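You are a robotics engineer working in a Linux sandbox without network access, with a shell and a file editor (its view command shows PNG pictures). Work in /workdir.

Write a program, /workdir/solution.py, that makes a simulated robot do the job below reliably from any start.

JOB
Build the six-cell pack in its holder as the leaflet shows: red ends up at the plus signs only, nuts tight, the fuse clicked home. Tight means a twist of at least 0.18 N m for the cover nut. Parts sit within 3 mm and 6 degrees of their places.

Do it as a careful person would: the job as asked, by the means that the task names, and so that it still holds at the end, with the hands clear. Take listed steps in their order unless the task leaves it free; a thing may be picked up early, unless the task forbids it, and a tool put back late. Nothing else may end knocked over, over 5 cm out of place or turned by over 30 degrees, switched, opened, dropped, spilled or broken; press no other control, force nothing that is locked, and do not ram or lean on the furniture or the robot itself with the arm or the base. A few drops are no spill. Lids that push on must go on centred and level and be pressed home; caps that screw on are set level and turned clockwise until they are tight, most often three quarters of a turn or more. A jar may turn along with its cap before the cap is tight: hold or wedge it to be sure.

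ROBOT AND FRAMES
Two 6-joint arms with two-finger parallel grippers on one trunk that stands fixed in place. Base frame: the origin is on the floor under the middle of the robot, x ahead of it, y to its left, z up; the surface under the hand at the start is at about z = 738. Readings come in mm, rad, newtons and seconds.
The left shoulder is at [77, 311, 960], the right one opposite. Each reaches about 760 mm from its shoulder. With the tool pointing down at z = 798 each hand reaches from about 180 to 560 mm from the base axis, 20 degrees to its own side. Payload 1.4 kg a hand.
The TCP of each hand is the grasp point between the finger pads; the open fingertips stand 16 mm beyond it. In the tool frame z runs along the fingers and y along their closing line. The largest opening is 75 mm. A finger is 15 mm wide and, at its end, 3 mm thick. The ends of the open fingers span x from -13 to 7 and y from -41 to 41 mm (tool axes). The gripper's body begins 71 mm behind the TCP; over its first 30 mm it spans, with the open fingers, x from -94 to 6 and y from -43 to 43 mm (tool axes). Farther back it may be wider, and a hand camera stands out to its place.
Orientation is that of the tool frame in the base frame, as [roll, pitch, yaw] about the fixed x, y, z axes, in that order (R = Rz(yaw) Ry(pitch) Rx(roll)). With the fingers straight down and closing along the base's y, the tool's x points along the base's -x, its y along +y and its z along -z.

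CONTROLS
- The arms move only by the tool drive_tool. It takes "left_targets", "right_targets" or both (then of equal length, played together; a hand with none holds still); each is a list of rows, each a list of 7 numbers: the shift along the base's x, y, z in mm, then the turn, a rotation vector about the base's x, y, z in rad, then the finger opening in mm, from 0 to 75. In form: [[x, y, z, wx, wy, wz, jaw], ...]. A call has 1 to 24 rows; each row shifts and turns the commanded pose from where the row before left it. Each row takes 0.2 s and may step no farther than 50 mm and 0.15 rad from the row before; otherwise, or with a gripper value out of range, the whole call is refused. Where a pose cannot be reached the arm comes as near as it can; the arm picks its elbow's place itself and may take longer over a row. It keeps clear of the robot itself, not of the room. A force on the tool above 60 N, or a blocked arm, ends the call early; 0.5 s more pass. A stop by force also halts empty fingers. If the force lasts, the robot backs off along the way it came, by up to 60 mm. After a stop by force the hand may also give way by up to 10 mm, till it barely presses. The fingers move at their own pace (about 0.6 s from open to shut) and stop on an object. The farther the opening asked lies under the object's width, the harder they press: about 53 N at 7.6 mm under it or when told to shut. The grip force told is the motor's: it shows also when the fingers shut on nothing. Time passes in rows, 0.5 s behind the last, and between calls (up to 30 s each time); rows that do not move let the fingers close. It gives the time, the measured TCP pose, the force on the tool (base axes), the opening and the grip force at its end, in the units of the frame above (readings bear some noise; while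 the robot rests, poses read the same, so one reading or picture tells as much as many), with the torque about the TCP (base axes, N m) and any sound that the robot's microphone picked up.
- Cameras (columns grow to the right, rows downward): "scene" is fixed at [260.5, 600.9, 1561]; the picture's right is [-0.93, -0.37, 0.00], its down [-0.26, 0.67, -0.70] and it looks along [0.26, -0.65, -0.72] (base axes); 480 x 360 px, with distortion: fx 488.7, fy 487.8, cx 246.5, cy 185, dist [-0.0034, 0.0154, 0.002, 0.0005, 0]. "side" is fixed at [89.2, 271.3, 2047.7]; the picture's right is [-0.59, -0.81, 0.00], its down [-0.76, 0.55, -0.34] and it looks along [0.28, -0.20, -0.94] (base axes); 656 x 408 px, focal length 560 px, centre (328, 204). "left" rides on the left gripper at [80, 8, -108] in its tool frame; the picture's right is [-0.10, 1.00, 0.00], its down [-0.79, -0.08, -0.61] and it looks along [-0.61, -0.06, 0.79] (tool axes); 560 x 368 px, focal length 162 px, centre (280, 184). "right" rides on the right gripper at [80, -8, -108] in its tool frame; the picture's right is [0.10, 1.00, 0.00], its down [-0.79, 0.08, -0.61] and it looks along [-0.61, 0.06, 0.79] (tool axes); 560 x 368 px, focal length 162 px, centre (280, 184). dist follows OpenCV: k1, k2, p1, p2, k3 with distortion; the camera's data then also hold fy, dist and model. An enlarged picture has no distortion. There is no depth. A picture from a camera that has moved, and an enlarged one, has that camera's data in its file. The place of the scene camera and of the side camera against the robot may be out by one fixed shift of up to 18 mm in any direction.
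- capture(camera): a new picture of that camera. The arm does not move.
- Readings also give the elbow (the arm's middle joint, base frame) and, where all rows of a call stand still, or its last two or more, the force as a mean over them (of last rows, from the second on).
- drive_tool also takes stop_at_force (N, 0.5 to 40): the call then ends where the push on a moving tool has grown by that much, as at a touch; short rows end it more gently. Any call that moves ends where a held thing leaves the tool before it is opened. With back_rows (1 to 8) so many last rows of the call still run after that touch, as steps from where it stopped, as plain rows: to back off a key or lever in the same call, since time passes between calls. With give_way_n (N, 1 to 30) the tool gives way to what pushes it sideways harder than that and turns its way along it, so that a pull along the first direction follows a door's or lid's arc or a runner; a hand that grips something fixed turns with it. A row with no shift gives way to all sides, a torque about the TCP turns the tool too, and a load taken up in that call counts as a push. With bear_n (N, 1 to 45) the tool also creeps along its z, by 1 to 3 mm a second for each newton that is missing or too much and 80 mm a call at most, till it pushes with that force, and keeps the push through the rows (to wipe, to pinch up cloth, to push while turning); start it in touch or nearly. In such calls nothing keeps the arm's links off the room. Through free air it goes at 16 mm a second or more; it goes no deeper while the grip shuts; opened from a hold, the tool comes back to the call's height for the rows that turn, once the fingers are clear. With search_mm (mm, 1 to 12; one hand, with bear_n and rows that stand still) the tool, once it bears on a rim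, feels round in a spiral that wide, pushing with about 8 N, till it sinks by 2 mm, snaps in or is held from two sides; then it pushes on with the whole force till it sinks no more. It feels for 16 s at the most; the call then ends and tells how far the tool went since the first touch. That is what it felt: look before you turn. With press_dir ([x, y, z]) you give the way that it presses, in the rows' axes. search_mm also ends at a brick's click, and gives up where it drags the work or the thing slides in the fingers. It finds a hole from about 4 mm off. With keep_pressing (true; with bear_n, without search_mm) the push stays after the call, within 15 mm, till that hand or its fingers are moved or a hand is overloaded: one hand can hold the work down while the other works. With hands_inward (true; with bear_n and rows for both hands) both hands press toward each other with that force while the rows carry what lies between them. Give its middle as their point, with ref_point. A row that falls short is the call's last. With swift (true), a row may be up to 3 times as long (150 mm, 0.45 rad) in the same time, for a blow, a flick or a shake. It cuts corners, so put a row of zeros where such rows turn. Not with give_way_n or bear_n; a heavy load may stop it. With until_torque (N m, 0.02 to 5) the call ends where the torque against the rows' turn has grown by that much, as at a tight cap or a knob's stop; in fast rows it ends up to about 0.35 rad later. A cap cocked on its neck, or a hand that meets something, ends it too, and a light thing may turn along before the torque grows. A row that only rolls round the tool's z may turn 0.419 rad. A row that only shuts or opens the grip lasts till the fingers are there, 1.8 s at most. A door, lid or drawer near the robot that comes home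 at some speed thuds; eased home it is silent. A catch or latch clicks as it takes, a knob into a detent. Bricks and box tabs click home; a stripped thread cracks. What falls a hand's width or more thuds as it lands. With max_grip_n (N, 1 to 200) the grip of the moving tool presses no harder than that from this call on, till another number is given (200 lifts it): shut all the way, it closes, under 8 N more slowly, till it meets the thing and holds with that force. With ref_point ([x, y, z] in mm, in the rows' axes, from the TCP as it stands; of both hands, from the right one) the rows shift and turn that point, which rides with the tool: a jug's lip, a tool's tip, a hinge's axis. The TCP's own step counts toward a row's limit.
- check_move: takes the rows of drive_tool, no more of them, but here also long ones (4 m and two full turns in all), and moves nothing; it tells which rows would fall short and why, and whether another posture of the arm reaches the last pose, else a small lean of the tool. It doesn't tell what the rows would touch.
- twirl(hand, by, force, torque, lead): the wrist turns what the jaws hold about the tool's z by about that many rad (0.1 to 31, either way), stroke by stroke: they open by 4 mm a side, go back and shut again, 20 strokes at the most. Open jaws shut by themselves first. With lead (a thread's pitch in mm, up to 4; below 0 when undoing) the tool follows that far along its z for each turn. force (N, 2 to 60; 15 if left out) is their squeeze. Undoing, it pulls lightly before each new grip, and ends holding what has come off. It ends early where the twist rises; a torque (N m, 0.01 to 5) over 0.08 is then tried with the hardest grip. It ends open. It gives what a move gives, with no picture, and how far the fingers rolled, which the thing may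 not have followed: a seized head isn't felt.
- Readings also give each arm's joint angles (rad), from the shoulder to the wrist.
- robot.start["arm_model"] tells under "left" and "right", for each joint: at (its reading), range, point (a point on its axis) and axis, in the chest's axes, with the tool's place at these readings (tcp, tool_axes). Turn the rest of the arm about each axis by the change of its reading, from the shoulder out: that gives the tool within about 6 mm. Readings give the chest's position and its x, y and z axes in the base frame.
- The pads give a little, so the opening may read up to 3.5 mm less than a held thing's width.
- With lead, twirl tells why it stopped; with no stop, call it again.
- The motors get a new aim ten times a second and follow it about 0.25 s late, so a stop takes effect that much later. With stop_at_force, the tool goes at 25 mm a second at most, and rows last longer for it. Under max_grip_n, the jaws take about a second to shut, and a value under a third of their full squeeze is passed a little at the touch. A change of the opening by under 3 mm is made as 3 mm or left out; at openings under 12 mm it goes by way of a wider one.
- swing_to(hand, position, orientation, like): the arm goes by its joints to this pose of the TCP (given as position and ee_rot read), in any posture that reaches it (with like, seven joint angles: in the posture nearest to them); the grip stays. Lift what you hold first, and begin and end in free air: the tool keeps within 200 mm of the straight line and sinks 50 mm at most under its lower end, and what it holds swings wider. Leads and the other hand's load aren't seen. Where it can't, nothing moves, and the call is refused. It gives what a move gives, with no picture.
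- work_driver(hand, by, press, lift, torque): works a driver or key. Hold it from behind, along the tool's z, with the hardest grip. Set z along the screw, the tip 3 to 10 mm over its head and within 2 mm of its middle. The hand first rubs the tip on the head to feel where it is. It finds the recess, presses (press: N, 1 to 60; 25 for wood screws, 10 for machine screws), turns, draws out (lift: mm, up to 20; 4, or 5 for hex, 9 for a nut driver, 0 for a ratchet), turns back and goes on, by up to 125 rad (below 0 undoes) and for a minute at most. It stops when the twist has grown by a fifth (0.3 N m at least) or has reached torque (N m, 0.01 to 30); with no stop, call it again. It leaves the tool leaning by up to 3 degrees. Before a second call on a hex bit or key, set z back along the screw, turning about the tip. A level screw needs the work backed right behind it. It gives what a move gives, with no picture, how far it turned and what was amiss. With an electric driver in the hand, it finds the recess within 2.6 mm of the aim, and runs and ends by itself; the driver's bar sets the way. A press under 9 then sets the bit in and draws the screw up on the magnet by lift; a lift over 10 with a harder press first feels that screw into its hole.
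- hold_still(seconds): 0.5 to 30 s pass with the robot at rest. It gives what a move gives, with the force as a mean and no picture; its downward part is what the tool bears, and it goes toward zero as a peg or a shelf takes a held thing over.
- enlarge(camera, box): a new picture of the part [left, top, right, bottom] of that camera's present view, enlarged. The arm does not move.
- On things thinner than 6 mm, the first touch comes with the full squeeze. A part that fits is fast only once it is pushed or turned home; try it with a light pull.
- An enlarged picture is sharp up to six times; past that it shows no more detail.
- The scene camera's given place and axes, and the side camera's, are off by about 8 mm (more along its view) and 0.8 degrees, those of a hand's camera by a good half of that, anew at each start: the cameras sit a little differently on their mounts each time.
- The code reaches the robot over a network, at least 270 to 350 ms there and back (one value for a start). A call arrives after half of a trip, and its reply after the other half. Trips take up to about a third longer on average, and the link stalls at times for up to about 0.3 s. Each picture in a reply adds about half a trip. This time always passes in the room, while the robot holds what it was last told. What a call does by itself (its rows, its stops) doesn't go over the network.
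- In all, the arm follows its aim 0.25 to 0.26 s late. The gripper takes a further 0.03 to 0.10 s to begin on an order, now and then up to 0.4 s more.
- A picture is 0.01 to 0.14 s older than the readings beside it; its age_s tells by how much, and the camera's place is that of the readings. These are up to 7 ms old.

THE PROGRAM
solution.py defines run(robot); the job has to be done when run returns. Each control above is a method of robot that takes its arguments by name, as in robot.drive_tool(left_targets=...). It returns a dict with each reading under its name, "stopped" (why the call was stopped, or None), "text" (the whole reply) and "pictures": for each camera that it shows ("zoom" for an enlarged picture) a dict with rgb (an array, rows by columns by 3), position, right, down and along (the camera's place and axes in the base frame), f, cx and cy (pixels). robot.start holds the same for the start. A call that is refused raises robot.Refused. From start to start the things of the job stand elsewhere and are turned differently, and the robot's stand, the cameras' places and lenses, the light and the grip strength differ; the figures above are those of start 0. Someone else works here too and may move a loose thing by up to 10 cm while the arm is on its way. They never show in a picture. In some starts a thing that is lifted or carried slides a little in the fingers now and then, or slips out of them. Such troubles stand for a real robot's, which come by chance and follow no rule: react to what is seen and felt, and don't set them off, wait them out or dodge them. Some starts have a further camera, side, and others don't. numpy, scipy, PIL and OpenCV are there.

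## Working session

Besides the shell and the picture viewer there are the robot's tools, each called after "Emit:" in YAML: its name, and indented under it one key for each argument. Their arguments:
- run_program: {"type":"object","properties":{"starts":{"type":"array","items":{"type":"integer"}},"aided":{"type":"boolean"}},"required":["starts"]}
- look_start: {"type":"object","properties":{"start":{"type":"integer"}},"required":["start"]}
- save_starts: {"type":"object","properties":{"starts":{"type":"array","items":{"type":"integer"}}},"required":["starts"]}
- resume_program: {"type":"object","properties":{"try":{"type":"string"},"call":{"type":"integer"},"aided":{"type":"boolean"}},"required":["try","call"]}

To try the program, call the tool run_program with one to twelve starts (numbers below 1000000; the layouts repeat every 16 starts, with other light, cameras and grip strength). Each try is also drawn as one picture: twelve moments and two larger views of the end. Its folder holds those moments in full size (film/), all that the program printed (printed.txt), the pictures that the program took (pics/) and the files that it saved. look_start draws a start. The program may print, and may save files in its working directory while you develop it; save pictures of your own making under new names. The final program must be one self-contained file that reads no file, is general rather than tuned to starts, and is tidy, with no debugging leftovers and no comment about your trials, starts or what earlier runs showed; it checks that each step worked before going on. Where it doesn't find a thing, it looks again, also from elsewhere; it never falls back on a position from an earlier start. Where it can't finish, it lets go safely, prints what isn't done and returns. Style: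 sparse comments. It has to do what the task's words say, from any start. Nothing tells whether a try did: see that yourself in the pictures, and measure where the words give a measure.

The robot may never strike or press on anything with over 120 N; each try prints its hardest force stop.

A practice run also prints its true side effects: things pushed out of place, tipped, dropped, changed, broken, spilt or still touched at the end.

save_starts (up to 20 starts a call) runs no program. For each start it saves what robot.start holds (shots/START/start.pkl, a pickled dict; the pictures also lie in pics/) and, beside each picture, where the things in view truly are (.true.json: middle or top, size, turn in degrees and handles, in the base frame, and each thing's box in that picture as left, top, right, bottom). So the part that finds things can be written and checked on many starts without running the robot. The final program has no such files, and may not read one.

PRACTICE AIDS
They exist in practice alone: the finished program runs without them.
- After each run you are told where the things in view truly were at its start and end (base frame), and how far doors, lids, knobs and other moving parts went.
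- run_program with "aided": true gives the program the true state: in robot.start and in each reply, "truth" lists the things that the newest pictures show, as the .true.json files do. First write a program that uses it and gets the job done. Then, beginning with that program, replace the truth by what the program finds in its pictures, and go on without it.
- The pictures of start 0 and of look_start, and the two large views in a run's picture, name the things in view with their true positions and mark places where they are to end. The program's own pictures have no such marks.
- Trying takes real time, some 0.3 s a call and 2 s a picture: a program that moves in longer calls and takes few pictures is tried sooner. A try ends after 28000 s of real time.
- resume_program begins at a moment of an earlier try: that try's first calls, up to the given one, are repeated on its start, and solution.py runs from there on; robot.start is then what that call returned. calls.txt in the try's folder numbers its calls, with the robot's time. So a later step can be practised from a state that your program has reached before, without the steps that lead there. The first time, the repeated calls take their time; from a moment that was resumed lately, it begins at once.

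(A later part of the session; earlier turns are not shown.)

```bash
cd /workdir && cat src/d_arm.py src/e_plan.py
```

```text
# ------------------------------------------------------------------ one arm

STIFFNESS = np.array([80.0, 80.0, 80.0, 10.0, 10.0, 10.0])
DROOP = np.array([1, 1.01, 1, 0.993, 1, 1])
NO_LOAD = np.zeros(6)


class Setback(Exception):
    """A step did not come off."""


class Stopped(Setback):
    """A move was ended early."""


def glide(A, B, step, least=1):
    """Poses along the straight way from A to B, at most step (mm) apart."""
    shift, turn = B[:3, 3] - A[:3, 3], rotvec(B @ inv(A))
    n = max(least, int(max(norm(shift), 280 * norm(turn)) / step) + 1)
    return [pose(A[:3, 3] + t * shift, rot(t * turn) @ A[:3, :3]) for t in np.arange(1, n + 1) / n]


def sweep(hand, A, B, step):
    """The same with the joints turning evenly, easing in and out."""
    qa, qb = joints(hand, A), joints(hand, B)
    for n in itertools.count(1):
        path = [forward(hand, qa + (qb - qa) * (1 - np.cos(t)) / 2) for t in np.linspace(0, np.pi, n + 1)]
        if all(len(glide(a, b, step)) == 1 for a, b in itertools.pairwise(path)):
            return path[1:]


def wrench(force, arm=(0, 0, 0), torque=(0, 0, 0)):
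    """A load for the tool to exert: a force that acts at arm (mm) from it, and a torque."""
    return np.r_[force, np.cross(arm, force) / 1000 + torque]


class Arm:
    """Works in true poses: the offsets of the joints and of the camera's mount are learnt from pictures.

    The joints are springs, so a load is exerted by aiming each of them that much beyond the goal.
    """

    def __init__(self, robot, hand):
        self.robot, self.hand, self.reply = robot, hand, robot.start
        self.lens = robot.start["pictures"][hand]
        self.errors, self.jaw, self.held, self.hold = np.zeros(12), 75.0, None, None
        self.snapped = False
        self.relax()
        self.mount = inv(self.T) @ camera_pose(self.lens)

    def read(self, name):
        return np.array(self.reply[f"{self.hand}_{name}"], float)

    @property
    def reading(self):
        return pose(self.read("position"), Rotation.from_euler("xyz", self.read("ee_rot")).as_matrix())

    @property
    def T(self):
        return forward(self.hand, DROOP * joints(self.hand, self.reading) + self.errors[:6])

    @property
    def eye(self):
        """The camera in the tool frame."""
        return self.mount @ twist(self.errors[6:])

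    @property
    def width(self):
        return float(self.read("width"))

    def relax(self):
        self.aim, self.goal, self.sag, self.load = self.reading, self.T, np.zeros(6), NO_LOAD

    def play(self, path, loads=None, **options):
        """Drives through the poses, with a load for each, on top of the held thing's weight."""
        rows, aim, borne = [], self.aim, wrench(EZ * (self.held.kind.weight if self.held else 0))
        for T, load in zip(path, loads or [self.load] * len(path)):
            q = joints(self.hand, T)
            if q is None:
                raise Setback("a place is out of reach")
            q = (q - self.errors[:6]) / DROOP + self.sag + levers(self.hand, q) @ (load + borne) / STIFFNESS
            for step in glide(aim, forward(self.hand, q), 41):
                rows.append([*(step[:3, 3] - aim[:3, 3]), *rotvec(step @ inv(aim)), self.jaw])
                aim = step
        for i in range(0, len(rows), 24):
            self.send(rows[i:i + 24], **options)
        self.aim, self.goal, self.load = aim, T, load

    def send(self, rows, **options):
        self.reply = self.robot.drive_tool(**{f"{self.hand}_targets": np.array(rows, float).tolist()}, **options)
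        self.snapped |= bool(re.search("heard:.*(snap|click)", self.reply["text"]))
        if self.reply["stopped"] or "out of reach" in self.reply["text"]:
            self.relax()
            raise Stopped(self.reply["stopped"] or f"the {self.hand} arm fell short")

    def move(self, T, step=20, load=None, rows=1, **options):
        """Straight to a pose, the load changing evenly on the way."""
        path = glide(self.goal, T, step, rows)
        loads = np.linspace(self.load, self.load if load is None else load, len(path) + 1)[1:]
        self.play(path, list(loads), **options)

    def shift(self, d, step=20, **options):
        self.move(shifted(self.goal, d), step, **options)

    def wiggle(self, radius):
        t = np.linspace(0, 1, 24)
        spiral = radius * np.sin(np.pi * t**1.6) * np.exp(6j * np.pi * t)
        self.play([shifted(self.goal, (z.real, z.imag, 0)) for z in spiral])

    def settle(self):
        """Takes the place where the tool has come to rest as its goal."""
        self.sag = np.clip(self.sag + joints(self.hand, self.goal) - joints(self.hand, self.T), -0.02, 0.02)
        self.goal = self.T

    def trim(self, within=1.5, tries=3):
        """Takes up what the soft joints leave between the tool and its goal."""
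        goal = self.goal
        for _ in range(tries):
            miss = untwist(inv(goal) @ self.T)
            if max(norm(miss[:3]), 100 * norm(miss[3:])) < within:
                break
            self.settle()
            self.move(goal)

    def grip(self, jaw):
        self.jaw = min(jaw, 75.0)
        if abs(self.width - self.jaw) > 1:
            self.send([[0] * 6 + [self.jaw]])

    def check_grip(self):
        if self.held is None or self.width < 5:
            self.held = None
            raise Setback("the part has slipped out of the fingers")

    def let_go(self, spare):
        self.grip(self.width + spare + 1)
        self.held = None
        self.shift(45 * EZ, 12, load=NO_LOAD)

    def look(self, points, pad=3):
        """An enlarged picture that holds these points, as far as the camera can see them."""
        whole = View(self.lens, self.T @ self.eye)
        uv = np.clip(whole.project(points), 0, whole.size)
        size = whole.size * np.clip(((np.ptp(uv, axis=0) + 2 * pad) / whole.size).max(), 1 / 6, 1)
        corner = np.clip((uv.min(0) + uv.max(0) - size) / 2, 0, whole.size - size)
        return self.zoom(np.r_[corner, corner + size])

    def zoom(self, frame):
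        return self.view(self.robot.enlarge(camera=self.hand, box=np.rint(frame).astype(int).tolist())["pictures"]["zoom"])

    def panorama(self):
        """All that the camera sees below the fingers, put together from six enlarged pictures."""
        whole, slots = View(self.lens, None), []
        for row, column in itertools.product(range(2), range(3)):
            corner = whole.size * (column, row)
            tile = self.zoom(np.r_[corner, corner + whole.size] / 3)
            scale = 3 * whole.f / tile.f
            warp = np.c_[np.diag(scale), 3 * whole.centre + 1 - corner - scale * tile.centre]
            slots.append(cv2.warpAffine(tile.rgb, warp, whole.size, borderMode=cv2.BORDER_REPLICATE))
        rgb = np.vstack([np.hstack(slots[:3]), np.hstack(slots[3:])])
        return self.view({**tile.picture, "rgb": rgb, **{key: 3 * self.lens[key] for key in ("f", "cx", "cy")}})

    def view(self, picture):
        q = DROOP * joints(self.hand, camera_pose(picture) @ inv(self.mount))
        view = View(picture, forward(self.hand, q + self.errors[:6]) @ self.eye)
        view.arm, view.q, view.tool = self, q, view.T @ inv(self.eye)
        return view


class Calibration:
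    """Solves for both arms' errors and the holder's pose from sightings of the holder and the fingers."""
    SIGMA = np.r_[[0.04] * 6, [4.0] * 3, [0.01] * 3]

    def __init__(self, arms):
        self.arms, self.sightings, self.holder = arms, [], None

    def add(self, view, fit, on_hand=False):
        slack = spread(0.4, 0.5) if on_hand else spread(0.7, 0.1, fit.T, view.tool)
        self.sightings.append((view.arm, None if on_hand else view.q, inv(fit.T) @ view.T,
                               inv(np.linalg.cholesky(2 * fit.cov() + slack))))
        if self.holder is None and not on_hand:
            self.holder = flat(fit.T[:3, 3], heading(fit.T[:3, 0]))
        start = np.r_[np.zeros(4), *(a.errors for a in self.arms)]
        best = least_squares(self.misfit, start, method="lm", x_scale="jac", ftol=1e-2).x
        for a, errors in zip(self.arms, best[4:].reshape(-1, 12)):
            a.goal = forward(a.hand, joints(a.hand, a.goal) + (errors - a.errors)[:6])
            a.errors = errors
        if self.holder is not None:
            self.holder = self.holder @ flat(best[:3], best[3])

    def misfit(self, v):
        errors = dict(zip(self.arms, v[4:].reshape(-1, 12)))
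        rest = [v[:4] / (100, 100, 100, 1), *(e / self.SIGMA for e in errors.values())]
        for arm, q, camera, whiten in self.sightings:
            eye = arm.mount @ twist(errors[arm][6:])
            if q is not None:
                eye = inv(self.holder @ flat(v[:3], v[3])) @ forward(arm.hand, q + errors[arm][:6]) @ eye
            miss = whiten @ untwist(camera @ inv(eye))
            rest.append(miss / (1 + (miss / 4) ** 2) ** 0.2)
        return np.concatenate(rest)


# ------------------------------------------------------ clearance and grasps

class Hull:
    """Convex pieces that stand for a body when clearances are reckoned."""

    def __init__(self, solids, step=4.0):
        most = max(len(s.offsets) for s in solids)
        self.normals = np.array([np.resize(s.normals, (most, 3)) for s in solids])
        self.offsets = np.array([np.resize(s.offsets, most) for s in solids])
        self.middles, self.radii = np.array([s.middle for s in solids]), np.array([s.radius for s in solids])
        points = []
        for s in solids:
            faces = abs(s.corners @ s.normals.T - s.offsets) < 1e-3
            for i, j in itertools.combinations(range(len(s.corners)), 2):
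                if (faces[i] & faces[j]).sum() > 1:
                    points.append(np.linspace(s.corners[i], s.corners[j], int(norm(s.corners[i] - s.corners[j]) / step) + 2))
        self.points = np.unique(np.vstack(points).round(1), axis=0)
        self.middle = self.points.mean(0)
        self.radius = norm(self.points - self.middle, axis=1).max()

    def distance(self, points, within):
        points = points[norm(points - self.middle, axis=1) < self.radius + within]
        if not len(points):
            return within
        near = (norm(points.mean(0) - self.middles, axis=1) < self.radii + within + norm(np.ptp(points, axis=0)))
        planes = points @ self.normals[near].reshape(-1, 3).T - self.offsets[near].ravel()
        return planes.reshape(len(points), near.sum(), self.offsets.shape[1]).max(2).min(initial=within)

    def gap(self, T, other, at, within=25.0):
        M = inv(at) @ T
        if norm(apply(M, self.middle) - other.middle) > self.radius + other.radius + within:
            return within
        return min(other.distance(apply(M, self.points), within), self.distance(apply(inv(M), other.points), within))


def slab(low, high):
    return Solid(list(itertools.product(*zip(low, high))), "table")


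def prism(x, y, r, z0, z1):
    a = (np.arange(8) + 0.5) * np.pi / 4
    return Solid([(x + 1.04 * r * np.cos(t), y + 1.04 * r * np.sin(t), z) for t in a for z in (z0, z1)], "table")


@functools.cache
def finger_hull(opening):
    return Hull(fingers(opening), 3)


def wrist_hull():
    stalk = Solid([(x, y, z + h) for x, z in ((-20, -160), (80, -108)) for y in (-12, 12) for h in (-10, 10)], "table")
    return Hull([slab((-96, -64, -101), (8, 64, -58)), prism(-44, 0, 40, -170, -101), prism(-44, 0, 62, -270, -150),
                 slab((63, -24, -125), (97, 24, -91)), stalk], 8)


WRIST = wrist_hull()
TILTS = rad(np.arange(-35, 71, 5))
PINCH = np.array([-1.5, 0, 8.5])
TIP_CORNERS = np.array([(x, y, 16) for x in (-5.5, 5.5) for y in (-1, 1)])


def resting(height, roll=0):
    return pose(EZ * height, rot(EX * rad(roll)))


class Kind:
    """cue: the colour it is noticed by. faces: how it may rest on the table. turns: the yaws that leave it looking the same.

    grips: (closing axis, middle, width) in its own frame. weight: in newtons.
    """

    def __init__(self, name, shape, solids, cue="warm", faces=(np.eye(4),), turns=1, grips=(), weight=0.0):
        self.name, self.shape, self.hull, self.cue, self.faces = name, shape, Hull(solids), cue, faces
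        self.turns = [flat((0, 0, 0), k * 2 * np.pi / turns) for k in range(turns)]
        self.round, self.grips, self.weight = turns > 2, grips, weight


PLUS, MINUS = (Kind(name, shape, [prism(0, 0, CELL_R, 0, CELL_H)], "cool", [resting(0), resting(CELL_R, 90)], 24,
                    [(EX, EZ * (CELL_H - 5.5), 2 * CELL_R)], 0.65)
               for name, shape in (("red-up cell", PLUS_CELL), ("red-down cell", MINUS_CELL)))
COVER_NUT = Kind("nut", NUT, [prism(0, 0, 9, 0, NUT_H)], "warm", [resting(0), resting(8.6, 90)], 24, [(EX, EZ * 8, 18)])
CONTACT_BOARD = Kind("contact board", BOARD, [slab((-51, -24.5, 0), (51, 24.5, 8))], "cool",
                     grips=[(EY, EZ * 5, BOARD_W)], weight=0.2)
PACK_COVER = Kind("cover", COVER, [slab((-55, -29, 0), (55, 29, COVER_H)), slab((-16.4, -5, 0), (16.4, 5, COVER_H + SOCKET_H))],
                  "dark", [resting(0), resting(29, 90)], 2,
                  [(EY, EZ * (COVER_H - 12), 58), (EX, EZ * (COVER_H + 8), 32.7), (EY, EZ * (COVER_H + 8), 10.5)], 0.3)
PLUG_FUSE = Kind("fuse", FUSE, [slab((-14.5, -4.5, 0), (14.5, 4.5, 20.2)), slab((-11.7, -0.5, -11.5), (11.7, 0.5, 0))],
                 "warm", [resting(4.5, 90), resting(18.5)], 2,
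                 [(EX, EZ * 13, 29), (EX, EZ * 6, 29), *((EZ, np.array([7 * s, 0, 4.35]), 31.7) for s in BOTH)])
PACK_HOLDER = Kind("holder", HOLDER, [slab((-80, -55, -PLATE), (80, 55, 1)), slab((-60.5, -35.6, 0), (60.5, 35.6, 9.2))])
CELL_CASE = Kind("case", CASE, [slab((-55, -30, 0), (64, 30, DECK)), *(prism(POST * s, 0, 2.4, DECK, POST_TOP) for s in BOTH)])
PACK = Kind("holder with its case", HOLDER + CASE, [slab((-80, -55, -PLATE), (80, 55, 1))], faces=[resting(PLATE)])
CELL_RACK = Kind("cell block", CELL_BLOCK, [slab((-112, -26, 0), (112, 26, 26))], turns=2)
FUSE_RACK = Kind("fuse block", FUSE_BLOCK, [slab((-28, -23, 0), (28, 23, 7)), slab((-18.4, -7.2, 7), (18.4, 7.2, 18.5))],
                 faces=[resting(0), resting(18.5, 180)], turns=2)


class Thing:
    def __init__(self, kind, T):
        self.kind, self.T = kind, T

    @property
    def corners(self):
        return apply(self.T, corners_of(self.kind.shape))

    @property
    def middle(self):
        return apply(self.T, self.kind.hull.middle)

    @property
    def upright(self):
        return self.T[2, 2] > 0.8

    @property
    def alike(self):
        """The poses that it may just as well be said to have."""
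        return [self.T @ S for S in self.kind.turns] if self.kind.round and self.upright else [self.T]


def clearance(T, opening, things, table):
    """The room (mm) round the fingers, and round the rest of the hand, at this pose."""
    tips, (x, _, z) = finger_hull(round(opening)), apply(T, WRIST.points).T
    stand = np.maximum(x - 154, np.minimum(x - 106, z - 916))
    return (min((tips.gap(T, t.kind.hull, t.T) for t in things), default=25.0),
            min([z.min() - table, stand.min(), *(WRIST.gap(T, t.kind.hull, t.T) for t in things)]))


def comfort(hand, T, opening, things, table):
    """How well a pose suits an arm: 1 is easy, under 0 won't do."""
    free = leeway(hand, T)
    if free < 0.06 or (free := min(free, leeway(hand, shifted(T, 50 * EZ)) + 0.03)) < 0.06:
        return -1.0
    q = joints(hand, T)
    tips, rest = clearance(T, opening, things, table)
    marks = np.array([(free - 0.06) / 0.3, (q[2] - 0.6) / 0.6, (tips - 0.5) / 7, (rest - 4) / 16])
    if marks.min() < 0:
        return -1.0
    return 0.3 + min(1.0, marks.min()) + 0.05 * np.minimum(marks, 1).sum() - 0.08 * (abs(q[4] - np.pi / 2) + abs(T[2, 0] + 0.4))


def grasps(thing):
    """(width, tool pose in the thing's frame) for each way to pinch it with the fingertips clear of the table."""
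    kind, up = thing.kind, thing.T[2, :3]
    level = max(kind.faces, key=lambda face: abs(face[2, :3] @ up))[:3, :3]
    level = level if level[2] @ up > 0 else level @ rot(EZ * np.pi)
    floor = (kind.hull.points @ up).min() + 1
    for (axis, middle, width), sign, tilt in itertools.product(kind.grips, BOTH[len(thing.alike) > 1:], TILTS):
        if abs(level[2] @ axis) < 0.5:
            G = pose(R=level.T) @ tool((0, 0, 0), heading(sign * level @ axis) - np.pi / 2, tilt)
            G = shifted(G, middle - apply(G, PINCH))
            yield width, shifted(G, up * max(0.0, floor - (apply(G, TIP_CORNERS * (1, width / 2 + 6, 1)) @ up).min()))


def beads(hand, T):
    """An arm as a string of balls, the fingertips first: middles and radii."""
    frames = links(hand, joints(hand, T))
    elbow, wrist = frames[2][:3, 3], frames[3][:3, 3]
    middles = np.vstack([apply(T, [(-5, 0, -15), (80, 0, -108), (-35, 0, -80), (-44, 0, -170)]),
                         np.linspace(wrist, elbow, 5)])
    return middles, np.array([45, 30, 75, 60, 55, 50, 50, 50, 60])


def apart(a, b):
    return (norm(a[0][:, None] - b[0], axis=2) - a[1][:, None] - b[1]).min()


def vantage(watcher, worker, T, target, whole):
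    """A pose from which one hand's camera sees what the other hand does at T, and the whole work; or None."""
    middles, radii = busy = beads(worker.hand, T)
    own_ray, best = unit(target - apply(T, worker.eye[:3, 3])), (-np.inf, None)
    for far, rise, bearing in itertools.product((230, 280, 340), rad((25, 38)), rad(np.arange(-120, 121, 10))):
        ray = rot(EZ * bearing) @ rot(EY * rise) @ EX
        along = np.clip((target - middles[1:]) @ ray, 0, far)
        open_view = (norm(target - np.outer(along, ray) - middles[1:], axis=1) - radii[1:]).min()
        across = abs(np.sin(bearing - heading(own_ray)))
        worth = 2 * min(across, 1.5 - across) - far / 300 + min(open_view, 30) / 30
        for aside, tilt in itertools.product(rad((0, -20, 20, -35, 35)), rad((35, 45, 25, 55, 15))):
            if worth < best[0]:
                break
            P = tool((0, 0, 0), bearing + aside, tilt)
            P = shifted(P, target - far * ray - apply(P, watcher.eye[:3, 3]))
            view = View(watcher.lens, P @ watcher.eye)
            cut = 1 - view.inside(view.project(whole)).mean()
            _, down, ahead = ray @ view.T[:3, :3]
            if (worth - cut > best[0] and -0.7 * ahead < down < -0.2 * ahead and P[2, 3] > target[2] + 45
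                    and leeway(watcher.hand, P) > 0.15 and joints(watcher.hand, P)[2] > 0.7
                    and apart(beads(watcher.hand, P), busy) > 45):
                best = worth - cut, P
    return best[1]
```

```bash
cd /workdir && cat src/f_scene.py src/g_bench.py
```

```text
# ------------------------------------------------------------ finding things

AREA = np.array([(190, -520), (735, 520)])
STOCK = {CELL_RACK: 1, CONTACT_BOARD: 1, PLUS: 3, MINUS: 3, PACK_COVER: 1, FUSE_RACK: 1, PLUG_FUSE: 1, COVER_NUT: 2}
CUES = {"warm": (4.5, 0, -4.5), "cool": (-5, 5, 0), "dark": (-1.6, -1.6, -1.6)}
OTHER_WAY_UP = {PLUS: MINUS, MINUS: PLUS}


def on_table(T, shift, height, lean, turn):
    """Covariance of the pose of a thing that rests on something."""
    return spread((shift, shift, height), (lean, lean, turn), T, flat(T[:3, 3]))


class Scene:
    """What lies where. The pack's parts are in built, the holder and the case first; all else is loose."""

    def __init__(self):
        self.built, self.loose, self.table = [], [], 738.0

    def rest(self, *things):
        return [t for t in self.built + self.loose if t not in things]

    def scenery(self, view, middle, *things, skew=np.eye(4)):
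        """The other bodies that may hide a place, or lie behind it."""
        near = [t for t in self.rest(*things) if norm(t.middle - middle) < 120 + t.kind.hull.radius]
        return [(fingers(view.arm.width), view.tool, 1.5), *((t.kind.shape, skew @ t.T, 0.0) for t in near)]

    def patches(self, view, cue):
        """(pixel, radius in mm) of each patch of this colour that no known thing explains, the largest first."""
        mask = (view.shades @ np.float32(CUES[cue]) > 1).astype(np.uint8)
        for shape, T in [(fingers(view.arm.width), view.tool), *((t.kind.shape, t.T) for t in self.rest())]:
            for corners in (apply(T, solid.corners) for solid in shape):
                if apply(inv(view.T), corners)[:, 2].min() > 10:
                    outline = cv2.convexHull(np.int32(view.project(corners).round()))
                    cv2.polylines(cv2.fillConvexPoly(mask, outline, 0), [outline], True, 0, 7)
        _, _, stats, middles = cv2.connectedComponentsWithStats(cv2.morphologyEx(mask, cv2.MORPH_OPEN, np.ones((3, 3))))
        places = view.on_level(middles[1:], self.table + 15)
        radii = np.sqrt(stats[1:, 4] / np.pi) * apply(inv(view.T), places)[:, 2] / view.f[0]
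        near = ((places[:, :2] > AREA[0] - 40) & (places[:, :2] < AREA[1] + 40)).all(1)
        return sorted(zip(middles[1:][near], radii[near]), key=lambda patch: -patch[1])

    def tell_apart(self, views, thing):
        """Turns a thing end for end where the colours say so. True if it did."""
        if thing.kind in OTHER_WAY_UP:
            twin = Thing(OTHER_WAY_UP[thing.kind], thing.T)
        elif len(thing.kind.turns) == 1:
            twin = Thing(thing.kind, thing.T @ flat((0, 0, 0), np.pi))
        else:
            return False
        own, other = (sum(agreement(view, t.kind.shape, t.T, self.scenery(view, t.middle, thing)) for view in views)
                      for t in (thing, twin))
        if other > own:
            thing.kind, thing.T = twin.kind, twin.T
        return other > own

    def proof(self, views, thing):
        """How well the views bear a thing out, 0 to 1. Its pose is taken from the one that shows it best."""
        kind, seen = thing.kind, []
        for view in views:
            others = self.scenery(view, thing.middle, thing)
            fit = locate(view, kind.shape, [thing.T], on_table(thing.T, 6, 2, 0.5, 1), 10, others, 2)
            seen.append((fit.count * (0.3 + 0.7 * agreement(view, kind.shape, fit.T, others)), fit))
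        count, best = max(seen, key=FIRST)
        thing.T = best.T
        taken = any(t.kind.hull.distance(apply(inv(t.T), [thing.middle]), 1) < 0 for t in self.rest(thing))
        if count < 20 or taken or (thing.middle[:2] != np.clip(thing.middle[:2], *AREA)).any():
            return 0.0
        return sum(map(FIRST, seen)) / sum(fit.expected for _, fit in seen)

    def trials(self, views, view, kind, uv, radius):
        """(how sure, thing) for each face on which a thing that shows as this patch may rest."""
        size = kind.hull.radius
        for face in kind.faces if 0.12 * size < radius < 1.4 * size else ():
            middle = apply(face, kind.hull.middle)
            at = view.on_level(uv, self.table + middle[2])
            period = 360 / len(kind.turns) if abs(face[2, 2]) > 0.9 else 360
            guesses = [flat(at, yaw) @ pose(-middle) @ face for yaw in rad(np.arange(0, period, 10 if size > 50 else 15))]
            cov = on_table(face, size, *{PACK: (20, 4), PLUG_FUSE: (4, 15)}.get(kind, (2, 0.5)), 8 if period > 15 else 0.1)
            others = self.scenery(view, at)
            fit = locate(view, kind.shape, guesses, cov, 3 + 0.6 * size, others, 2 + len(guesses) // 8)
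            if fit.score > 0.35:
                thing = Thing(kind, refine([view], kind.shape, fit.T, cov, others, (5, 2.5)).T)
                self.tell_apart(views, thing)
                yield self.proof(views, thing) - (face is not kind.faces[0]) * 1.8 / size, thing

    def search(self, views, kind, level):
        """Gives the things of this kind that the views show and that are not yet known."""
        for view in views:
            tried = []
            while fresh := [p for p in self.patches(view, kind.cue) if all(norm(p[0] - uv) > 2 for uv in tried)]:
                for uv, radius in fresh:
                    tried.append(uv)
                    sure, thing = max(self.trials(views, view, kind, uv, radius), key=FIRST, default=(0, None))
                    if sure > level:
                        yield thing
                        break

    def lacking(self, kind):
        kinds = {kind, OTHER_WAY_UP.get(kind, kind)}
        return max(0, sum(map(STOCK.get, kinds)) - sum(t.kind in kinds for t in self.rest()))

    def search_rack(self, views, rack):
        for T in sorted((rack.T @ pose((36 * i - 90, 0, 6)) for i in range(6)), key=lambda T: T[0, 3]):
            if self.lacking(PLUS) and all(norm(t.T[:3, 3] - T[:3, 3]) > 15 for t in self.rest(rack)):
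                cells = [Thing(kind, T) for kind in (PLUS, MINUS)]
                sure, cell = max(((self.proof(views, cell), cell) for cell in cells), key=FIRST)
                if sure > 0.5 and norm(cell.T[:3, 3] - T[:3, 3]) < 12:
                    self.loose.append(cell)

    def take_stock(self, views):
        for level, kind in itertools.product((0.62, 0.52), STOCK):
            for thing in itertools.islice(self.search(views, kind, level), self.lacking(kind)):
                self.loose.append(thing)
            for rack in [t for t in self.loose if t.kind is kind is CELL_RACK]:
                self.search_rack(views, rack)
        for cell in self.loose:
            if cell.kind in OTHER_WAY_UP and not cell.upright and sum(t.kind is cell.kind for t in self.rest()) > 3:
                cell.kind, cell.T = OTHER_WAY_UP[cell.kind], cell.T @ pose(EZ * CELL_H, rot(EY * np.pi))

    def anchor(self, view, skew, cov, slack, extra=()):
        """Where the view shows the pack, as a shift from where it is known to be, and the covariance at the case.

        The case has play in the holder, and the cover on the case, so their places are brought up to date.
        """
        case = self.built[1]
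        for i, thing in enumerate(self.built):
            if thing.kind not in (PACK_HOLDER, CELL_CASE, PACK_COVER):
                continue
            play = spread((0.6, 0.6, 0.05), (0.05, 0.05, 0.5)) * (1 if thing is case else 0.3 * bool(i))
            unsure, guess = carried(cov, thing.T, case.T) + play, skew @ thing.T
            fit = locate(view, thing.kind.shape, [guess], unsure, slack,
                         [*self.scenery(view, thing.middle, thing, skew=skew), *extra], 1 if slack < 4 else 3)
            if fit.good:
                moved = thing.T @ twist(play @ np.linalg.solve(unsure, untwist(inv(guess) @ fit.T)))
                move = flat((*moved[:2, 3], thing.T[2, 3]), heading(moved[:3, 0])) @ inv(thing.T)
                for above in self.built[i:] if thing is case else [thing]:
                    above.T = move @ above.T
                skew, cov, slack = fit.T @ inv(thing.T), carried(fit.cov(unsure), case.T, thing.T), min(slack, 3)
        return skew, cov


# ------------------------------------------------------ looking and handling

PARK = {hand: tool((250, 400 * s, 950), rad(10 * s), 0) for hand, s in SIDE.items()}
LOOKOUTS = [{hand: tool((x, y * s, z), rad(yaw * s), rad(tilt)) for hand, s in SIDE.items()}
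            for x, y, z, yaw, tilt in ((300, 230, 1060, -10, 20), (400, 380, 1020, -35, 30), (420, 140, 1020, 0, 30))]
SPARE = 11.0

Plan = collections.namedtuple("Plan", "ease arm width start goal grasp")


def around(points, margin):
    return np.vstack([points + margin * d for d in (*np.eye(3), *-np.eye(3))])


class Bench(Scene):
    """The moves that are the same for every part."""

    def __init__(self, robot):
        super().__init__()
        self.robot, self.arms = robot, [Arm(robot, hand) for hand in SIDE]
        self.tried = []

    def other(self, arm):
        return self.arms[arm is self.arms[0]]

    def cross(self, arm, T):
        """Up, across and down again."""
        load = np.vstack([WRIST.points, TIP_CORNERS, *([apply(arm.hold, arm.held.kind.hull.points)] if arm.held else [])])

        def raised(P):
            lifts = np.linspace(max(0, self.table + 150 - apply(P, load)[:, 2].min()), 0, 8)
            return next((L for h in lifts if leeway(arm.hand, L := shifted(P, EZ * h)) > 0.03), P)

        A, B = raised(arm.goal), raised(T)
        path = glide(arm.goal, A, 25) + [raised(P) for P in sweep(arm.hand, A, B, 36)] + glide(B, T, 25)
        arm.play(path, [NO_LOAD] * len(path))

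    def park(self, arm):
        if norm(arm.goal - PARK[arm.hand]) > 40:
            self.cross(arm, PARK[arm.hand])

    def travel(self, arm, T):
        self.park(self.other(arm))
        self.cross(arm, T)

    def overlook(self, lookout):
        for arm in sorted(self.arms, key=lambda a: a.goal[1, 3] * SIDE[a.hand]):
            self.cross(arm, lookout[arm.hand])
            arm.grip(75)
        return [arm.panorama() for arm in self.arms]

    def survey(self, views=None):
        """Finds all loose things, from further lookouts while any is lacking."""
        views = views or self.overlook(LOOKOUTS[0])
        self.loose = [thing for thing in self.loose if self.proof(views, thing) > 0.6]
        self.take_stock(views)
        for lookout in LOOKOUTS[1:]:
            if any(map(self.lacking, STOCK)):
                self.take_stock(self.overlook(lookout))

    def get_bearings(self):
        """Finds the holder, learns the arms' errors on it, and finds the parts."""
        self.built, self.loose, calibration = [], [], Calibration(self.arms)
        for lookout in LOOKOUTS:
            views = self.overlook(lookout)
            for view in views:
                if pack := next(self.search([view], PACK, 0.6), None):
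                    calibration.add(view, refine([view], PACK.shape, pack.T, spread(10, 3), self.scenery(view, pack.middle)))
            if calibration.holder is not None:
                break
        else:
            raise Setback("the holder is nowhere to be seen")
        for arm in self.arms:
            self.calibrate(arm, calibration)
        self.built = [Thing(PACK_HOLDER, calibration.holder), Thing(CELL_CASE, calibration.holder)]
        self.table = calibration.holder[2, 3] - PLATE
        self.survey([view.arm.view(view.picture) for view in views])

    def calibrate(self, arm, calibration):
        arm.grip(30)
        view = arm.look(apply(arm.T, [(0, -25, 25), (0, 25, 25), (10, 0, -25), (-30, 0, -10)]))
        fit = locate(view, fingers(arm.width), [view.tool], spread(5, 0.6, view.tool, view.T), 14)
        if not fit.good:
            raise Setback(f"the {arm.hand} camera does not show the fingers")
        calibration.add(view, fit, on_hand=True)
        arm.jaw, side, sightings = 75.0, SIDE[arm.hand], 0
        for back, up, yaw, tilt in (150, 170, 0, 20), (30, 150, 35, 40), (20, 140, 80, 35), (130, 150, -50, 5), (30, 150, -35, 40):
            middle = calibration.holder[:3, 3]
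            ahead = unit((middle - (60, 300 * side, 0)) * (1, 1, 0))
            poses = (tool(middle - (back + more) * ahead + up * EZ, heading(ahead) + rad(yaw * side) * (1 - more / 300), rad(tilt))
                     for more in range(0, 200, 20))
            if (T := next((P for P in poses if leeway(arm.hand, P) > 0.15), None)) is not None:
                self.travel(arm, T)
                view, fit = arm.look(apply(calibration.holder, corners_of(PACK.shape)), 12), Fit(calibration.holder)
                for slack in 25, 8:
                    cov = spread(8, 3, fit.T, view.tool) + spread(5, 1)
                    fit = locate(view, PACK.shape, [fit.T], cov, slack, self.scenery(view, middle))
                if fit.score > 0.65:
                    calibration.add(view, fit)
                    sightings += 1
        if sightings < 2:
            raise Setback(f"the {arm.hand} camera does not show the holder")

    def ease(self, thing, arm, width, T):
        """A grasp counts for less each time that one like it has been tried."""
        tries = sum(a is arm and norm((P - T) * (60, 60, 60, 1)) < 25 for a, P in self.tried)
        return comfort(arm.hand, T, width + 7, self.rest(thing), self.table) * 0.7**tries

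    def endings(self, thing, goals):
        """Every grasp with which an arm can hold the thing at one of the goals."""
        plans = [max((Plan(self.ease(thing, arm, width, T @ G), arm, width, None, T, G) for T in goals), key=FIRST)
                 for arm in self.arms for width, G in grasps(thing)]
        return [p for p in plans if p.ease > 0]

    def join(self, thing, endings):
        """The best of these grasps for the thing where it lies, or None."""
        best = None
        for plan in sorted(endings, key=FIRST, reverse=True):
            if best and plan.ease + 0.2 * (plan.ease + 1.5) < best.ease:
                break
            for T in thing.alike:
                here = self.ease(thing, plan.arm, plan.width, T @ plan.grasp)
                ease = min(here, plan.ease) + 0.2 * (here + plan.ease)
                if here > 0 and (best is None or ease > best.ease):
                    best = plan._replace(ease=ease, start=T)
        return best

    def free_places(self, kind, step):
        for x, y, yaw in itertools.product(range(290, 500, 50), range(-300, 301, 60), range(0, 360, step)):
            T = flat((x, y, self.table), rad(yaw)) @ kind.faces[0]
            if all(kind.hull.gap(T, t.kind.hull, t.T, 31) > 30 for t in self.rest()):
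                yield T

    def stopover(self, thing, goals):
        """A plan that sets the thing down where it can be taken up again for one of the goals, or None."""
        kind, best = thing.kind, None
        trial = Thing(kind, kind.faces[0])
        takings, endings = self.endings(thing, thing.alike), self.endings(trial, goals)
        onward = [self.join(Thing(kind, T), endings) for T in self.free_places(kind, 360 if kind.round else 30)]
        for second in sorted(filter(None, onward), key=FIRST, reverse=True)[:120]:
            if best and second.ease < best.ease + 0.02:
                break
            trial.T = second.start
            first = self.join(trial, takings)
            if first and (best is None or first.ease > best.ease):
                best = first._replace(ease=min(first.ease, second.ease), start=first.goal, goal=first.start)
        return best

    def sight(self, arm, thing, slack):
        """Looks closely at a loose thing."""
        kind, view = thing.kind, arm.look(around(thing.corners, slack))
        cov = on_table(thing.T, slack, 2.5, 4 if kind is PLUG_FUSE else 0.5, 0.1 if len(thing.alike) > 1 else 0.5 * slack)
        fit = locate(view, kind.shape, [thing.T], cov, slack, self.scenery(view, thing.middle, thing))
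        if not fit.good:
            self.loose.remove(thing)
            self.loose += itertools.islice(self.search([view], kind, 0.55), 1)
            raise Setback(f"the {kind.name} is not as it was seen")
        thing.T = fit.T
        if self.tell_apart([view], thing):
            raise Setback(f"the {kind.name} is the other way round")

    def sight_held(self, arm, slack=9):
        """Brings the held thing's pose in the fingers up to date."""
        thing = arm.held
        arm.check_grip()
        view = arm.look(around(apply(arm.T @ arm.hold, corners_of(thing.kind.shape)), slack))
        pinch, T = view.tool @ pose(PINCH), view.tool @ arm.hold
        others, guesses = self.scenery(view, pinch[:3, 3], thing), [turned(T, pinch[:3, 1] * rad(a), pinch[:3, 3]) for a in range(-24, 25, 8)]
        fit = locate(view, thing.kind.shape, [T], spread(2, 2, T, pinch), 4, others, 2)
        slid = locate(view, thing.kind.shape, guesses, spread((slack, 1, slack), (1.5, 5, 1.5), T, pinch), slack, others, 4)
        if slid.score > fit.score + 0.08 and slid.count > fit.count:
            fit = slid
        if not fit.good:
            raise Setback(f"the {thing.kind.name} is not in the fingers as it was taken")
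        arm.hold = inv(view.tool) @ fit.T

    def pick(self, thing, plan):
        arm, G = plan.arm, plan.grasp
        room, _ = clearance(plan.start @ G, plan.width + 7, self.rest(thing), self.table)
        thing.T, arm.jaw = plan.start, plan.width + min(SPARE, room + 4)
        over = EZ * (thing.corners[:, 2].max() + 12 - apply(thing.T @ G, TIP_CORNERS)[:, 2].min())
        self.travel(arm, shifted(thing.T @ G, over + 30 * EZ))
        self.sight(arm, thing, 14)
        self.tried.append((arm, thing.T @ G))
        arm.move(shifted(thing.T @ G, over), 10)
        arm.trim()
        self.sight(arm, thing, 4)
        arm.move(thing.T @ G, 8)
        arm.trim(1.2)
        arm.held, arm.hold = thing, inv(arm.T) @ thing.T
        arm.grip(0)
        if abs(arm.width + 1.5 - plan.width) > 3.5:
            arm.let_go(SPARE)
            raise Setback(f"the fingers missed the {thing.kind.name}")
        arm.shift(40 * EZ, 10)
        self.sight_held(arm)

    def set_down(self, arm, T):
        self.travel(arm, shifted(T @ inv(arm.hold), 30 * EZ))
        with contextlib.suppress(Setback):
            self.sight_held(arm)
        arm.move(shifted(T @ inv(arm.hold), 8 * EZ), 8)
        arm.trim()
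        arm.shift(-10 * EZ, 4)
        arm.check_grip()
        arm.held.T = T
        arm.let_go(SPARE)

    def fetch(self, kind, goals):
        """Picks up a part so that it can go to one of the goals, after setting it down elsewhere if need be."""
        for again in True, True, False:
            things = [t for t in self.loose if t.kind is kind]
            if not things:
                raise Setback(f"no {kind.name} is to be seen")
            ways = [(plan.ease, t, plan) for t in things if (plan := self.join(t, self.endings(t, goals)))]
            ease, thing, plan = max(ways, key=FIRST, default=(0, things[0], None))
            detour = again and ease < 0.7 and self.stopover(thing, goals)
            if detour and detour.ease > ease + 0.3:
                self.pick(thing, detour)
                self.set_down(detour.arm, detour.goal)
            elif plan:
                self.pick(thing, plan)
                return plan
        raise Setback(f"no hand can take the {kind.name} as it lies")

    def withdraw(self):
        """Puts down what the hands hold and parks them."""
        for arm in sorted(self.arms, key=lambda a: a.jaw, reverse=True):
            if arm.held and arm.width > 5:
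                thing, grasp = arm.held, inv(arm.hold)
                self.set_down(arm, max(self.free_places(thing.kind, 30), key=lambda T: self.ease(thing, arm, arm.width, T @ grasp)))
            elif arm.jaw == 0:
                arm.let_go(SPARE)
            self.park(arm)
```

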